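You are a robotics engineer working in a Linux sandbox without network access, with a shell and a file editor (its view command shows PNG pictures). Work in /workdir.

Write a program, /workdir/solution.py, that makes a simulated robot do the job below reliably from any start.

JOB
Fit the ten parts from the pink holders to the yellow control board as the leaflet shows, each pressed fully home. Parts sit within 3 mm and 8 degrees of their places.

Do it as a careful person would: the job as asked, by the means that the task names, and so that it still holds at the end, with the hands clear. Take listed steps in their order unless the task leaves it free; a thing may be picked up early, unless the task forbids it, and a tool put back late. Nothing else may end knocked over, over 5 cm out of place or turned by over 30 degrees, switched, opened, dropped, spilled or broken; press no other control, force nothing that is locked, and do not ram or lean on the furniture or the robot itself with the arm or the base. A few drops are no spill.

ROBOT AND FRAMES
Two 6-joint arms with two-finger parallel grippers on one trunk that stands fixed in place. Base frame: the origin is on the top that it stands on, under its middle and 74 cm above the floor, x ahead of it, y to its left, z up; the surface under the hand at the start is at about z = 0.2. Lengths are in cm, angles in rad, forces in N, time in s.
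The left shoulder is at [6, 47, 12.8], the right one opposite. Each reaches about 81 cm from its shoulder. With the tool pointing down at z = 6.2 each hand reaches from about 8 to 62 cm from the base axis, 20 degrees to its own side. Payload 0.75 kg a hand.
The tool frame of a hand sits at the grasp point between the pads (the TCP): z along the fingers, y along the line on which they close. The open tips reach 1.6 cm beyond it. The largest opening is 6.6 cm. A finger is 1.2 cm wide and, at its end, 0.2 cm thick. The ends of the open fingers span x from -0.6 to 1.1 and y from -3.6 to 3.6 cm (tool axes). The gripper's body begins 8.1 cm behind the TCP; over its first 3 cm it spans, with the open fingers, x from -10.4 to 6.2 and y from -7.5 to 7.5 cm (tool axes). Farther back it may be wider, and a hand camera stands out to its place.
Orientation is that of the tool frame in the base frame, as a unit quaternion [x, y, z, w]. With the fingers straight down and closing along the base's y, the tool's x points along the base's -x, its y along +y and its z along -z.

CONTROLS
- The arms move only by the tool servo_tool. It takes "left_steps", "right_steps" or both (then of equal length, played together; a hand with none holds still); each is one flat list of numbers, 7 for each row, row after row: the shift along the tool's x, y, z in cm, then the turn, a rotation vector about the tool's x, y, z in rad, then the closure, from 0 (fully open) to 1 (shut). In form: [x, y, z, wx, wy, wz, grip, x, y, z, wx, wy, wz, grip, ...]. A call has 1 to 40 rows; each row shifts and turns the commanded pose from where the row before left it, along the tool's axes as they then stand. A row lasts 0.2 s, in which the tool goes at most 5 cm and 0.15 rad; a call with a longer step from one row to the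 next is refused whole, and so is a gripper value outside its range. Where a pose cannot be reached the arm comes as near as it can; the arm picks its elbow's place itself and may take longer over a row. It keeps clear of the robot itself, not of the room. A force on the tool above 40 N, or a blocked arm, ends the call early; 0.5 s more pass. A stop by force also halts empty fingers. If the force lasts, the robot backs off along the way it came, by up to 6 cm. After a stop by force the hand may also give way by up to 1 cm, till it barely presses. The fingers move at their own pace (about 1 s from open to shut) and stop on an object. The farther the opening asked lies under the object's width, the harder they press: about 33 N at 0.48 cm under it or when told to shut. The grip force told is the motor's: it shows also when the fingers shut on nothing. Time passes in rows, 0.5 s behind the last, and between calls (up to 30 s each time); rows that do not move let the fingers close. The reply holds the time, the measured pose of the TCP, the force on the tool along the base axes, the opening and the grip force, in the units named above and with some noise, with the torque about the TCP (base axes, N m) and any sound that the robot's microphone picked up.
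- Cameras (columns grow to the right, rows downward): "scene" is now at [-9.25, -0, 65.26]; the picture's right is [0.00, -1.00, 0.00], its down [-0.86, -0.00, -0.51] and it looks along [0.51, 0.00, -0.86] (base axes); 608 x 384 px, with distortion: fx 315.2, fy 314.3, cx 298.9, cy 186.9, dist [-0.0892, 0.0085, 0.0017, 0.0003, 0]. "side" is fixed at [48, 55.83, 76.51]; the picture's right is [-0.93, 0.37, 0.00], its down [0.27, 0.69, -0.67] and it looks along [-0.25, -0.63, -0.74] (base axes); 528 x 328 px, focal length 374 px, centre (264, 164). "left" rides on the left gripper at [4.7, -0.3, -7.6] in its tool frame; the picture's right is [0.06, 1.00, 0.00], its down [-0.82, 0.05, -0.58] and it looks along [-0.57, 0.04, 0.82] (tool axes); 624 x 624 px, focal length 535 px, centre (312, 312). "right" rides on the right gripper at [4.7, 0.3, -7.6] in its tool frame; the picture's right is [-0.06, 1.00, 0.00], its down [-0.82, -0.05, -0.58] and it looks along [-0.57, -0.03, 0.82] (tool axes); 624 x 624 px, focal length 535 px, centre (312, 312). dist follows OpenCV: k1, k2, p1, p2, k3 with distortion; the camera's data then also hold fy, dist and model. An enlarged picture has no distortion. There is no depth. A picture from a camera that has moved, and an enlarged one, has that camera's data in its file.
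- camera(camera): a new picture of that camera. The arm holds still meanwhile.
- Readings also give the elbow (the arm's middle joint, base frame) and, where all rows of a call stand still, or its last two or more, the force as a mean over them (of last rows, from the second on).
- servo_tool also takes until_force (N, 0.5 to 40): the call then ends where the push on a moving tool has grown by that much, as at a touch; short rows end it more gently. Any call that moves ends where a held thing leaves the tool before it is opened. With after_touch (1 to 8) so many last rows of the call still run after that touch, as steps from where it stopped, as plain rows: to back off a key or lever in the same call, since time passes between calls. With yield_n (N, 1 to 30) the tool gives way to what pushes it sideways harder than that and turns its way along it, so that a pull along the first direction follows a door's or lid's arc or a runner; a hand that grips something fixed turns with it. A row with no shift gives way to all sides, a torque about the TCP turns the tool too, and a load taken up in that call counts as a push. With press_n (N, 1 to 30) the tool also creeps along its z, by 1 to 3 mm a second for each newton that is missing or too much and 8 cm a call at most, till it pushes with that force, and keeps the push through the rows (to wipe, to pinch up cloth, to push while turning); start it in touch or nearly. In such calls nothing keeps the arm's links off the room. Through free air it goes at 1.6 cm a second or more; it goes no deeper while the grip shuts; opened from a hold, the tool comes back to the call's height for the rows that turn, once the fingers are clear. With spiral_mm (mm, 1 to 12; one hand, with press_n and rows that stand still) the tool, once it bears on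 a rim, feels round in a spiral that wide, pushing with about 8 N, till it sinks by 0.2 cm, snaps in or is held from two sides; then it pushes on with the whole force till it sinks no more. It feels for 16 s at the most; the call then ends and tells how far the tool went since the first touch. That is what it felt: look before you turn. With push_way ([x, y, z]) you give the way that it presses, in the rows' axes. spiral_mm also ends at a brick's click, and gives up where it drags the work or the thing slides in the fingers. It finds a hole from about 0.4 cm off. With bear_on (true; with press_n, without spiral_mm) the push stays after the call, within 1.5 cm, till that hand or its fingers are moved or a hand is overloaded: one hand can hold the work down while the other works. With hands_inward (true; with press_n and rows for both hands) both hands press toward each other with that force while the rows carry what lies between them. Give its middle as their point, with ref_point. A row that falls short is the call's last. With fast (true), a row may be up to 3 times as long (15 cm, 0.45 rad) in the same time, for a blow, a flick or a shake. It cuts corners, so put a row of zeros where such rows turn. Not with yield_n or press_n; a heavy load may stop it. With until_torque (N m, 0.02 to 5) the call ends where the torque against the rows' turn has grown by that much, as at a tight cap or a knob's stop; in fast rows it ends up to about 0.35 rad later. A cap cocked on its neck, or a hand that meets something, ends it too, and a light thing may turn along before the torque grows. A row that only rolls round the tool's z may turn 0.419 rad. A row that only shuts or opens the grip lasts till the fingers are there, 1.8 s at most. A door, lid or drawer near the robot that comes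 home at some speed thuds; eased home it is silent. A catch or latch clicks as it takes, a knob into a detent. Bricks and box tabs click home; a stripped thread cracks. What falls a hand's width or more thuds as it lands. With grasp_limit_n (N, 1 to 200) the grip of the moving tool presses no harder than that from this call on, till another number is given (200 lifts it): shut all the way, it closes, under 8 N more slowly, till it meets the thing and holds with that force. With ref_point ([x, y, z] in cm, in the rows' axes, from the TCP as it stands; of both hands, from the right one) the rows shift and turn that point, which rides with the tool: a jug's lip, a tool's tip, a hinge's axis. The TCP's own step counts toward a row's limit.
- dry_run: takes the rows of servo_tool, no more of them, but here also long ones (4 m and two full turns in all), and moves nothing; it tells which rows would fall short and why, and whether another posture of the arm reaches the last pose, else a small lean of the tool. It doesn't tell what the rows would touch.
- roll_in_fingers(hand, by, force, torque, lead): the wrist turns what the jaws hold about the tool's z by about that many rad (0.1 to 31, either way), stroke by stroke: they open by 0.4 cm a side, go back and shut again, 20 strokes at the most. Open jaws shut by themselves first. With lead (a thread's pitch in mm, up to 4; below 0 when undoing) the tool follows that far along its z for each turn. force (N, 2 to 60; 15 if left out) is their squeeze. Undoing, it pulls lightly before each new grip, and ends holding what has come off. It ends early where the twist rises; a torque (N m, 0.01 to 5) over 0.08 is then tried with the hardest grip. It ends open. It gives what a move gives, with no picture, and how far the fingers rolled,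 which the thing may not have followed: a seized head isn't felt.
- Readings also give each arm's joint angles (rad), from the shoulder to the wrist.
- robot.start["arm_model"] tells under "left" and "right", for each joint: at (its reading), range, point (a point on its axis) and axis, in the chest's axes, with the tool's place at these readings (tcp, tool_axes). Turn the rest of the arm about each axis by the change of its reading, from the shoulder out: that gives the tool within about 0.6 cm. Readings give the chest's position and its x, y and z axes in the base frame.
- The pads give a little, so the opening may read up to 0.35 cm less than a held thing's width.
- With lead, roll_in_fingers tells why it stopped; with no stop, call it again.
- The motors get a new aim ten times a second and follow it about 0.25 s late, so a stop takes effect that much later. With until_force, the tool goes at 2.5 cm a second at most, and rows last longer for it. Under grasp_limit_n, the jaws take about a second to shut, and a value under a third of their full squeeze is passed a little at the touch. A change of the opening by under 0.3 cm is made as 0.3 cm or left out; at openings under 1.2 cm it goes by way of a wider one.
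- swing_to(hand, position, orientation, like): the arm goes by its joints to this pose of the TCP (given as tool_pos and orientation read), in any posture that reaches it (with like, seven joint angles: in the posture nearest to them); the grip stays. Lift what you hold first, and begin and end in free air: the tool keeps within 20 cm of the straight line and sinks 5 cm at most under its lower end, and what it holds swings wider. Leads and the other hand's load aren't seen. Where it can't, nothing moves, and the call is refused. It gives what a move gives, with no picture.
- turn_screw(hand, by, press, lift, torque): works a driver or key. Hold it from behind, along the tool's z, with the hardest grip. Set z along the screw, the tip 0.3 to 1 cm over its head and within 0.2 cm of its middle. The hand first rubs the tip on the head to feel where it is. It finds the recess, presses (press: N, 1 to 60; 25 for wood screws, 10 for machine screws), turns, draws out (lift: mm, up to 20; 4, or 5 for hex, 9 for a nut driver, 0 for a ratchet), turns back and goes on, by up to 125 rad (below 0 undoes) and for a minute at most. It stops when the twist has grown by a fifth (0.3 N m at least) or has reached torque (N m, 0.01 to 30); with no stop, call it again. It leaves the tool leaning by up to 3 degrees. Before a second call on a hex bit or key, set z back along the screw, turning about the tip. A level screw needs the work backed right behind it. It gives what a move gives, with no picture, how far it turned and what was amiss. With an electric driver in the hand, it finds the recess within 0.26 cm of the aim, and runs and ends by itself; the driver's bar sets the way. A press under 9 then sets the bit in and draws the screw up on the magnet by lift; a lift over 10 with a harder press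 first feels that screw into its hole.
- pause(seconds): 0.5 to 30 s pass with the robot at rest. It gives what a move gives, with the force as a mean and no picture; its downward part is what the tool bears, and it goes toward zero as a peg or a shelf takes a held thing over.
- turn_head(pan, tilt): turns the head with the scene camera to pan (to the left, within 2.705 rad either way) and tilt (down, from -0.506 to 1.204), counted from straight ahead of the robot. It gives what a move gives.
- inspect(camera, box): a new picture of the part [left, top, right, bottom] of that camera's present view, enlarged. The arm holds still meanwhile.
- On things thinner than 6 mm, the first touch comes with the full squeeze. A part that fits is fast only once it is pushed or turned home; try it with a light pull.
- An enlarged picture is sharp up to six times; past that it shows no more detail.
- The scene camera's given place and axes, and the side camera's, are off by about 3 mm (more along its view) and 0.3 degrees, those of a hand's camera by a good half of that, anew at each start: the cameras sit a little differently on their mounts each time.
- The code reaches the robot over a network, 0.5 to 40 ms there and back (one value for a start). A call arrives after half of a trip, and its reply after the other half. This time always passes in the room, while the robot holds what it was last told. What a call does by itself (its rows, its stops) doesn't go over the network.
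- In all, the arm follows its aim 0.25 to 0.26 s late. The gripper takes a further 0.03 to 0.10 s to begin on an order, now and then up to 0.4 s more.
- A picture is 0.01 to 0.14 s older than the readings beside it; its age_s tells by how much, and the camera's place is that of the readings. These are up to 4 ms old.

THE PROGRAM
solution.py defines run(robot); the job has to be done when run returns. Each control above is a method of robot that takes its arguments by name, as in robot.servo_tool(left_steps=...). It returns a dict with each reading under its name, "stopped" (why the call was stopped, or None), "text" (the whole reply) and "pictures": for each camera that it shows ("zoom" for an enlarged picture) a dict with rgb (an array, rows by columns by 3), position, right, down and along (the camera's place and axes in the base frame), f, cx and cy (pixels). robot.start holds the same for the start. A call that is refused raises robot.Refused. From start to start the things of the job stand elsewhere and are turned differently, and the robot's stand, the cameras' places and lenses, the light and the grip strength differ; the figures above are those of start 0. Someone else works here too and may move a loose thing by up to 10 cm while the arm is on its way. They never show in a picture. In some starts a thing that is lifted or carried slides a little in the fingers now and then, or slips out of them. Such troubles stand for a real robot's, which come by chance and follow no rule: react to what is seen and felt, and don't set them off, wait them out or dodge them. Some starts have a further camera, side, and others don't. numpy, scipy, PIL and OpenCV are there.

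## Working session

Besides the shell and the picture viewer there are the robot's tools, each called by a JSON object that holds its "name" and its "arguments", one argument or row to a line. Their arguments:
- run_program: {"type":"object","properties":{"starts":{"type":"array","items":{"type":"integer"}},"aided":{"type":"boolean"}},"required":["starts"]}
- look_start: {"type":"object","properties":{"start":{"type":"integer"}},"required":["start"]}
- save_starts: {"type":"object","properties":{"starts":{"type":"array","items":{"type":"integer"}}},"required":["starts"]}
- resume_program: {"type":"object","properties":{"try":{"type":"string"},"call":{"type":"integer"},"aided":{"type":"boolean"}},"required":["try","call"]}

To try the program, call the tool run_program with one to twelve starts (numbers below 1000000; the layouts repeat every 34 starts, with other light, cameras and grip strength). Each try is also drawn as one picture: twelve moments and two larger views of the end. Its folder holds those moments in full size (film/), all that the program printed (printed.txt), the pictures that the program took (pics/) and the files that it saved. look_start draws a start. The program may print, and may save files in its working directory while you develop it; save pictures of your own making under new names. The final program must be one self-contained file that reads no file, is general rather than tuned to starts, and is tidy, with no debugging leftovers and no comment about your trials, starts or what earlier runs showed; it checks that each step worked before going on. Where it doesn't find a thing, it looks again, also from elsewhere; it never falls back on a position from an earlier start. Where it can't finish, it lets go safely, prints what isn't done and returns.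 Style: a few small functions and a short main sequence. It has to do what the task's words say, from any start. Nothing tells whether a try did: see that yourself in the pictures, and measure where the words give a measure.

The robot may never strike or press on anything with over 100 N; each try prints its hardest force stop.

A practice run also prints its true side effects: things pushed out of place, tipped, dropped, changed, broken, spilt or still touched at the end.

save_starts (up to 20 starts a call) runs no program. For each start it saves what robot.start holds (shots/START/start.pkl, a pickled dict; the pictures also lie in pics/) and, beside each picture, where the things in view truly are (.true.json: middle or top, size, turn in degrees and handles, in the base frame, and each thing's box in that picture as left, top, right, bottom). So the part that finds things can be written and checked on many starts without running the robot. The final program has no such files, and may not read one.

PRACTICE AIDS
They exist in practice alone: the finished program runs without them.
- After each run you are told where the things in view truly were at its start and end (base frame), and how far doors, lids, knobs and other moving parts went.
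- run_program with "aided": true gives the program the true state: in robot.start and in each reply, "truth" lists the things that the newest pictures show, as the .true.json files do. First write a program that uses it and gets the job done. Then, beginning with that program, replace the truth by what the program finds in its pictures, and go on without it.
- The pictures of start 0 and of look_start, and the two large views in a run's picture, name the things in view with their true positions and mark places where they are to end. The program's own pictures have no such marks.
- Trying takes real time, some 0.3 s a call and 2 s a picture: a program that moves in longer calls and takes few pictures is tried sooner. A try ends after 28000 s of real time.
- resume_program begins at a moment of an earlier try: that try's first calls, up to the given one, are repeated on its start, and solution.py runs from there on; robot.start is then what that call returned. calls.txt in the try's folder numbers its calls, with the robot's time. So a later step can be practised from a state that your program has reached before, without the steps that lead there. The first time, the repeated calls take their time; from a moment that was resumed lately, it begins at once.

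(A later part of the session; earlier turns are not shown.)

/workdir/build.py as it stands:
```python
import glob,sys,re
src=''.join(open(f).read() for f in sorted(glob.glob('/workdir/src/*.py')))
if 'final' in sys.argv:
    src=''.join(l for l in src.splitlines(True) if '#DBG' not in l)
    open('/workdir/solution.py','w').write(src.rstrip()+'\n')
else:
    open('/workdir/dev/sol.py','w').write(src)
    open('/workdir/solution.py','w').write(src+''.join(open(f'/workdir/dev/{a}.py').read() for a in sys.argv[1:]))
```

```bash
cd /workdir && ls && wc -l src/*.py && df -h . | tail -1
```

```text
build.py
dev
old
pics
runs
shots
solution.py
src
start0
tmp
tools_montage.py
  128 src/10_geometry.py
  101 src/20_solids.py
  124 src/30_models.py
  269 src/40_vision.py
  256 src/50_arm.py
  215 src/60_cell.py
  184 src/70_plans.py
  397 src/80_skills.py
   64 src/90_main.py
 1738 total
/dev/vda        252G  6.4G   75G   8% /
```

```bash
cd /workdir && python3 build.py && cat src/10_geometry.py src/20_solids.py src/30_models.py
```

```text
import sys,os; sys.path.insert(0,"/workdir/dev"); os.environ["OMP_NUM_THREADS"]=os.environ["OPENBLAS_NUM_THREADS"]="1" #DBG
"""Fits ten loose parts to the control board.

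Parts and board are known as simple solids whose edges are fitted to the pictures. A part that lies
on its side is stood upright by passing it from one hand to the other. It is then steered into its
socket by the hand camera, pressed home with the fingertips and checked. Lengths are in cm.
"""
import collections
import functools
import itertools

import cv2
import numpy as np
from numpy.linalg import inv, norm
from scipy.optimize import least_squares
from scipy.spatial import ConvexHull
from scipy.spatial.transform import Rotation

import dbg #DBG
PI, UP = np.pi, np.array([0, 0, 1.0])


class Setback(Exception):
    """A step did not work out; it may be tried afresh."""


# ---------------------------------------------------------------- geometry

def unit(v):
    return v / (norm(v, axis=-1, keepdims=True) + 1e-12)


def rot(x=0.0, y=0.0, z=0.0):
    """The rotation matrix of a rotation vector."""
    return cv2.Rodrigues(np.array([x, y, z], float))[0]


def rotvec(R):
    return Rotation.from_matrix(R[:3, :3]).as_rotvec()


def frame(R=np.eye(3), p=(0, 0, 0)):
    T = np.eye(4)
    T[:3, :3], T[:3, 3] = R, p
    return T


def shift(x=0.0, y=0.0, z=0.0):
    return frame(p=(x, y, z))


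def turn(x=0.0, y=0.0, z=0.0):
    return frame(rot(x, y, z))


def apply(T, points):
    return np.asarray(points) @ T[:3, :3].T + T[:3, 3]


def between(A, B, share):
    return frame(A[:3, :3] @ rot(*share * rotvec(inv(A) @ B)), A[:3, 3] + share * (B - A)[:3, 3])


def difference(A, B):
    """Shift and turn that lead from pose B to pose A, along the world's axes."""
    return np.r_[(A - B)[:3, 3], rotvec(A[:3, :3] @ B[:3, :3].T)]


def on_ray(eye, point, height):
    """Where the line of sight through a point reaches a height."""
    return eye + (point - eye) * (height - eye[2]) / np.minimum(point[..., 2:] - eye[2], -3)


def raising(direction):
    """The smallest rotation that makes a direction point up."""
    n = unit(np.array(direction, float))
    axis = unit(np.cross(n, [0, 0, 1])) if abs(n[2]) < 0.99999 else np.array([1.0, 0, 0])
    return rot(*axis * np.arccos(np.clip(n[2], -1, 1)))


# ---------------------------------------------------------------- kinematics

UPPER_ARM, FOREARM, HAND = 30.594, 30.0, 20.0
SHOULDERS = {"left": np.array([6, 47, 12.8]), "right": np.array([6, -47, 12.8])}
JOINT_LOW = np.array([-2.9, -1.5, 0.3, -2.2, 0.3, -2.96])
JOINT_HIGH = np.array([2.9, 1.33, 2.8, 2.2, 2.1, 2.96])
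WALL = -53.3
DOWN = np.diag([-1.0, 1, -1])


def chain(side, q):
    """Elbow, wrist and tool pose at the joint angles q."""
    upper = rot(z=q[0]) @ rot(y=q[1])
    fore = upper @ rot(y=q[2])
    tool = fore @ rot(z=q[3]) @ rot(y=q[4]) @ rot(z=q[5])
    elbow = SHOULDERS[side] + UPPER_ARM * upper[:, 2]
    wrist = elbow + FOREARM * fore[:, 2]
    return elbow, wrist, frame(tool, wrist + HAND * tool[:, 2])


def forward(side, q):
    return chain(side, q)[2]


def backward(side, T):
    """The joint angles for a tool pose; a pose out of reach gives a straight elbow."""
    wrist = T[:3, 3] - HAND * T[:3, 2] - SHOULDERS[side]
    d = np.clip(norm(wrist), 1, UPPER_ARM + FOREARM - 1e-6)
    azimuth = np.arctan2(wrist[1], wrist[0])
    lift = np.arccos(wrist[2] / norm(wrist)) - np.arccos((UPPER_ARM**2 + d * d - FOREARM**2) / (2 * UPPER_ARM * d))
    bend = np.arccos((d * d - UPPER_ARM**2 - FOREARM**2) / (2 * UPPER_ARM * FOREARM))
    W = (rot(z=azimuth) @ rot(y=lift + bend)).T @ T[:3, :3]
    return np.array([azimuth, lift, bend, np.arctan2(W[1, 2], W[0, 2]), np.arccos(np.clip(W[2, 2], -1, 1)),
                     np.arctan2(W[2, 1], -W[2, 0])])


def jacobian(side, q, point):
    """How a point of the tool shifts and turns with each joint."""
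    here = forward(side, q) @ shift(*point)
    return np.array([difference(forward(side, q + 1e-4 * step) @ shift(*point), here) for step in np.eye(6)]).T / 1e-4


def leeway(side, q):
    """How far the nearest joint is from the end of its useful range, or the right elbow from the wall beside it."""
    elbow = SHOULDERS[side][1] + (UPPER_ARM * np.sin(q[1]) - 6) * np.sin(q[0])
    return min((q - JOINT_LOW).min(), (JOINT_HIGH - q).min(), (elbow - WALL) / 10)


# ---------------------------------------------------------------- solids

PAINT = dict(yellow=(180, 155, 22), black=(52, 50, 48), hole=(15, 15, 15), rim=(150, 150, 140), mint=(62, 150, 95),
             grey=(135, 135, 130), white=(210, 205, 185), green=(45, 140, 50), red=(175, 35, 30),
             orange=(215, 105, 25), blue=(35, 70, 155), brass=(135, 95, 25), steel=(160, 155, 140),
             plate=(80, 80, 75), deepmint=(30, 85, 50), deepgrey=(75, 75, 70), pcb=(28, 66, 33),
             bar=(42, 100, 54), gold=(150, 115, 60), digit=(120, 28, 24), screw=(110, 100, 85), case=(38, 38, 36),
             pink=(195, 150, 145), paper=(220, 220, 215))


def block(paint, x, y, dx, dy, z0, z1, fillet=0.0):
    corners = itertools.product((x - dx / 2, x + dx / 2), (y - dy / 2, y + dy / 2), (z0, z1))
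    return paint, np.array(list(corners), float), fillet


def mark(paint, x, y, dx, dy, z):
    return block(paint, x, y, dx, dy, z - 0.01, z + 0.003)


def post(paint, x, y, diameter, z0, z1, fillet=0.0, sides=20):
    angles = np.arange(sides) * 2 * PI / sides
    ring = np.c_[np.cos(angles), np.sin(angles)] * diameter / 2 + [x, y]
    return paint, np.array([[*point, z] for point in ring for z in (z0, z1)]), fillet


def placed(solids, T):
    return [(paint, apply(T, corners), fillet) for paint, corners, fillet in solids]


def facets(corners, step):
    """The planes of a convex solid, and samples of its edges with direction and both face normals."""
    hull = ConvexHull(corners)
    normals, samples = hull.equations[:, :3], []
    for i, neighbours in enumerate(hull.neighbors):
        for j in neighbours[(neighbours > i) & (normals[neighbours] @ normals[i] < 0.999)]:
            a, b = corners[np.intersect1d(hull.simplices[i], hull.simplices[j])]
            count = max(1, int(norm(b - a) / step))
            along = (np.arange(count)[:, None] + 0.5) / count
            rest = np.r_[(b - a) / count, normals[i], normals[j]]
            samples.append(np.c_[a + along * (b - a), np.tile(rest, (count, 1))])
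    return np.unique(hull.equations.round(5) + 0.0, axis=0), np.vstack(samples)


class Shape:
    """A union of painted convex solids."""

    def __init__(self, solids, step=0.12):
        planes, samples = zip(*(facets(corners, step) for _, corners, _ in solids))
        self.solids = solids
        self.paint = np.array([PAINT[paint] for paint, _, _ in solids], float)
        self.corners = np.vstack([corners for _, corners, _ in solids])
        self.planes = np.vstack(planes).astype("f4")
        self.first = np.cumsum([0] + [len(p) for p in planes[:-1]])
        self.points, self.steps, self.normal1, self.normal2 = np.hsplit(np.vstack(samples), 4)
        self.owner = np.repeat(np.arange(len(solids)), [len(s) for s in samples])
        self.fillet = np.array([fillet for _, _, fillet in solids])[self.owner, None]
        self.outline = np.vstack([self.corners, self.points])

    def distance(self, points):
        """A lower bound of each point's distance; negative inside."""
        heights = self.planes[:, :3] @ points.T.astype("f4") + self.planes[:, 3:]
        return np.min([part.max(0) for part in np.split(heights, self.first[1:])], axis=0)

    def cast(self, eye, rays):
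        """For each ray the distance to the first solid, its index (-1 for none) and the plane hit."""
        slope = self.planes[:, :3] @ rays.T.astype("f4") + np.float32(1e-9)
        reach = -(self.planes[:, :3] @ eye + self.planes[:, 3]).astype("f4")[:, None] / slope
        inward, outward = np.where(slope < 0, reach, np.float32(0)), np.where(slope > 0, reach, np.float32(1e9))
        enter = np.array([part.max(0) for part in np.split(inward, self.first[1:])])
        enter[enter >= [part.min(0) for part in np.split(outward, self.first[1:])]] = 1e9
        depth = enter.min(0)
        return depth, np.where(depth < 1e9, enter.argmin(0), -1), (inward == depth).argmax(0)

    def hides(self, eye, points):
        return self.cast(eye, unit(points - eye))[0] < norm(points - eye, axis=1) - 0.2

    def edges(self, eye, wanted=True):
        """The edge samples seen from the eye: point, step along the edge, side vector, paint on both sides."""
        front1, front2 = [((eye - self.points) * n).sum(1) > 0 for n in (self.normal1, self.normal2)]
        sharp = (self.normal1 * self.normal2).sum(1) < 0.75
        i = np.flatnonzero(((front1 ^ front2) | (front1 & sharp)) & wanted)
        sight = self.points[i] - eye
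        side = unit(np.cross(self.steps[i], sight))
        (depth1, hit1, face1), (depth2, hit2, face2) = [self.cast(eye, unit(sight + e * side)) for e in (-0.015, 0.015)]
        paint1, paint2 = [np.where(hit[:, None] < 0, np.nan, self.paint[hit]) for hit in (hit1, hit2)]
        flush = (paint1 == paint2).all(1) & ((self.planes[face1, :3] * self.planes[face2, :3]).sum(1) > 0.9)
        own1, own2, far = hit1 == self.owner[i], hit2 == self.owner[i], norm(sight, axis=1) - 0.15
        seen = (own1 | own2) & ~flush & (own1 | (depth1 > far)) & (own2 | (depth2 > far))
        middle = unit(self.normal1[i] + self.normal2[i])
        out = np.where((front1 & front2)[i, None], middle, side * np.sign((side * middle).sum(1))[:, None])
        rounded = self.points[i] + self.fillet[i] * (out - middle / (middle * self.normal1[i]).sum(1)[:, None])
        return rounded[seen], self.steps[i][seen], side[seen], paint1[seen], paint2[seen]


def clearance(shape, T, other):
    """The gap between a shape at the pose T and another in its own frame."""
    near = other.outline[norm(other.outline - T[:3, 3], axis=1) < 30]
    gap = other.distance(apply(T, shape.outline)).min()
    return min(gap, shape.distance(apply(inv(T), near)).min()) if len(near) else gap


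# ---------------------------------------------------------------- the board, the parts and the hand

MAT, HOLDER_HEIGHT, BOARD_HEIGHT, OPENING, TIP = 0.2, 2.0, 2.56, 6.6, 1.6


def slot(x, y, dx, dy, z):
    return [block("rim", x, y, dx + 0.19, dy + 0.19, z - 0.01, z + 0.001), mark("hole", x, y, dx, dy, z)]


def board_solids():
    """The board as it looks, with its origin in the middle of its top."""
    solids = [block("yellow", 0, 0, 13.6, 22, -0.16, 0)]
    for y in (7.8, 2.2):
        solids += [block("black", 4, y, 3, 3, 0, 1.3, 0.02)] + slot(4.8, y, 0.11, 0.64, 1.3)
        solids += slot(4, y + 0.8, 0.64, 0.11, 1.3) + slot(4, y - 0.8, 0.64, 0.11, 1.3) + slot(3.3, y, 0.64, 0.11, 1.3)
    for y, colour in ((7.8, "green"), (2.2, "red"), (-3.4, "orange")):
        solids += [block("black", -0.4, y, 1.1, 3.2, 0, 1.4, 0.02), mark(colour, -1.45, y - 1.2, 0.44, 0.94, 0)]
        solids += slot(-0.4, y + 0.82, 0.11, 0.82, 1.4) + slot(-0.4, y - 0.82, 0.11, 0.82, 1.4)
    for y, width, colour in ((7.6, 3.35, "mint"), (2.2, 2.6, "grey")):
        solids += [block(colour, -4.6, y, 1.8, width, 0, 1, 0.02), mark("deep" + colour, -4.75, y, 0.57, width - 0.6, 1),
                   mark("deep" + colour, -4.08, y + width / 2 - 0.55, 0.2, 0.32, 1)]
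    solids += [block("white", -4.6, -4, 1.6, 4.6, 0, 1, 0.02), mark("grey", -4.6, -3.3, 0.64, 2.18, 1),
               mark("grey", -4.3, -5.7, 0.48, 0.48, 1), block("white", 4.2, -5.8, 0.9, 4.6, 0, 1.1, 0.02),
               mark("grey", 4.2, -5.1, 0.34, 2.48, 1.1), mark("grey", 4.2, -7.15, 0.34, 1.18, 1.1)]
    return solids


BOARD = Shape(board_solids(), 0.2)
BOARD_BULK = [s for s in board_solids() if np.ptp(s[1][:, 2]) > 0.1] + [
    block("plate", 0, 0, 15.6, 24, MAT - BOARD_HEIGHT, MAT + 0.4 - BOARD_HEIGHT),
    block("steel", -0.8, -8.8, 1.3, 1.3, 0, 0.7), block("steel", -0.8, -8.8, 0.6, 0.6, 0, 2.2),
    block("black", 5.7, 5, 0.8, 0.8, 0, 1.2), block("black", 3.6, -1.3, 2, 0.8, 0, 1.2),
    *(block("brass", x, y, 0.6, 0.6, -2, 0.2) for x in (-6.2, 6.2) for y in (-10.4, 10.4))]
ROBOT_BULK = [post("case", 0, 0, 11, 0, 9, sides=8), post("case", -2, 0, 7, 0, 22, sides=8),
              *(post("case", 5, y, size, 0, z, sides=8) for y in (-47, 47) for size, z in ((19, 14), (25, 2)))]


HOLDER = Shape([block("pink", 0, 0, 15.2, 10.8, 0.3, 1.8, 0.1), block("case", 0, 0, 15.6, 11.2, 0, 0.3)], 0.3)


def finger(gap, sign):
    sections = ((TIP, -0.35, 0.85, 0, 0.2), (-4.4, -2.2, 2.7, 0.3, 2.8), (-8, -2.2, 2.7, 0.5, 2.9))
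    return "case", np.array([[x, sign * (gap / 2 + y), z] for z, x0, x1, y0, y1 in sections
                             for x in (x0, x1) for y in (y0, y1)]), 0.0


@functools.lru_cache(None)
def hand_shape(gap, whole=True):
    body = [block("case", 0, 0, 6, 15, -11, -8.1), block("case", 4.6, 0, 3.2, 1.8, -11, -7.7),
            block("case", -7.3, 0, 8.8, 4.6, -13.4, -8.4), block("case", 0, 0, 7, 7, -23, -11)]
    return Shape([finger(gap, 1), finger(gap, -1)] + body * whole, 0.5)


class Part:
    """A part in the frame of its seat: the origin under the middle of its body, z up."""

    def __init__(self, name, solids, seat, lies, stands=(), twins=(), spins=1, sunk=0.0, bore=0.0):
        """lies, stands: the directions that point up when it rests firmly, or less so; twins: other poses that look
        nearly alike; spins: in how many ways it fits; sunk: its depth in a holder; bore: how far it goes onto a shaft."""
        self.name, self.seat, self.sunk = name, shift(*seat), sunk
        self.lies, self.rests = lies, [*lies, *stands]
        self.shape, self.twins = Shape(solids), [np.eye(4), *twins]
        self.spins, self.round = [turn(z=2 * PI * k / spins) for k in range(spins)], spins > 2
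        low, high = self.shape.corners.min(0), self.shape.corners.max(0)
        self.body, self.middle = np.array([*(high - low)[:2], high[2]]), (low + high) / 2
        self.stroke, self.tip = bore or -low[2], np.array([0, 0, low[2]])
        self.bulk = [solid for solid in solids if np.ptp(solid[1], axis=0).min() > 0.05]


FLAT = [(1, 0, 0), (-1, 0, 0)]
ON_END, UPRIGHT, UPSIDE_DOWN = [(0, 1, 0), (0, -1, 0)], [(0, 0, 1)], [(0, 0, -1)]
ASKEW = [up for up in itertools.product((-1, 0, 1), repeat=3) if np.abs(up).sum() > 1]


def fuse(colour, y):
    solids = [block(colour, 0, 0, 0.8, 2.86, 0, 2.1, 0.1), block(colour, 0, 0, 0.87, 2.9, 1.84, 2.14, 0.07),
              *(block("steel", 0, side, 0.09, 0.81, -1.25, 0) for side in (-0.82, 0.82))]
    return Part(f"{colour} fuse", solids, (-0.4, y, 1.4), FLAT[:1], ON_END[:1] + UPSIDE_DOWN, spins=2)


def relay(name, y):
    solids = [block("blue", 0, 0, 2.6, 2.6, 0, 2.5, 0.17), block("brass", 0.8, 0, 0.09, 0.62, -1.1, 0),
              *(block("brass", *place, 0.62, 0.09, -1.1, 0) for place in ((0, 0.8), (0, -0.8), (-0.7, 0))),
              mark("white", -0.9, 0, 0.4, 2.12, 2.5)]
    return Part(f"relay {name}", solids, (4, y, 1.3), FLAT + ON_END + UPSIDE_DOWN, UPRIGHT,
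                [turn(z=k * PI / 2) for k in (1, 2, 3)])


def card():
    solids = [block("bar", 0, 0, 0.58, 5, 2.5, 3.3, 0.09), block("pcb", 0, 0, 0.15, 5, 0, 2.6),
              block("pcb", 0, 0.7, 0.15, 2.26, -0.8, 0), block("pcb", 0, -1.35, 0.15, 0.96, -0.8, 0),
              block("gold", -0.07, 0.8, 0.02, 1.4, 0.5, 1.9), block("case", -0.13, 0.8, 0.12, 0.96, 0.72, 1.68),
              *(block("gold", -0.07, y, 0.02, 0.2, z, z + 0.34) for y in (-1.7, -1.2, -0.7) for z in (0.51, 1.43))]
    return Part("controller card", solids, (4.2, -5.8, 1.1), FLAT, UPRIGHT, [turn(z=PI)], sunk=0.8)


def plug(name, colour, poles, y):
    width = 0.75 * poles
    solids = [block(colour, 0, 0, 1.4, width, 0, 1.64, 0.08), block(colour, -0.15, 0, 0.54, width - 0.3, -0.8, 0, 0.02),
              block(colour, 0.52, width / 2 - 0.39, 0.17, 0.3, -0.8, 0, 0.02),
              *(post("screw", 0.095, 0.75 * (i + 0.5) - width / 2, 0.55, 1.63, 1.7, sides=10) for i in range(poles))]
    return Part(f"{name} plug", solids, (-4.6, y, 1), FLAT + UPSIDE_DOWN, ON_END + UPRIGHT, [turn(z=PI)])


def display():
    solids = [block("case", 0, 0, 2.2, 4.6, 0, 1.3, 0.04), mark("digit", 0, 0, 1.88, 4.26, 1.3),
              block("case", 0, 0.7, 0.42, 2, -0.8, 0), block("case", 0.31, -1.7, 0.28, 0.28, -0.8, 0),
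              *(mark("white", -0.67, y, 0.17, 0.17, 1.303) for y in (0.7, -0.61, -1.92))]
    tilted = [(0.64, 0, 0.77), (-0.64, 0, 0.77)]
    return Part("display", solids, (-4.6, -4, 1), FLAT + UPSIDE_DOWN + tilted, ON_END + UPRIGHT, [turn(z=PI)])


def knob():
    body = np.vstack([post("case", 0, 0, 2.01, 0, 1.41)[1], post("case", 0, 0, 1.72, 1, 1.6)[1]])
    solids = [("case", body, 0.0), post("hole", 0, 0, 0.65, -0.003, 0.01, sides=10)]
    return Part("knob", solids, (-0.8, -8.8, 1.14), FLAT[:1] + UPRIGHT + UPSIDE_DOWN, (), [shift(z=1.6) @ turn(x=PI)],
                spins=12, bore=1.05)


def parts_in_order():
    return [fuse("green", 7.8), fuse("red", 2.2), fuse("orange", -3.4), relay("K1", 7.8), relay("K2", 2.2), card(),
            plug("green", "mint", 4, 7.6), plug("grey", "grey", 3, 2.2), display(), knob()]
```

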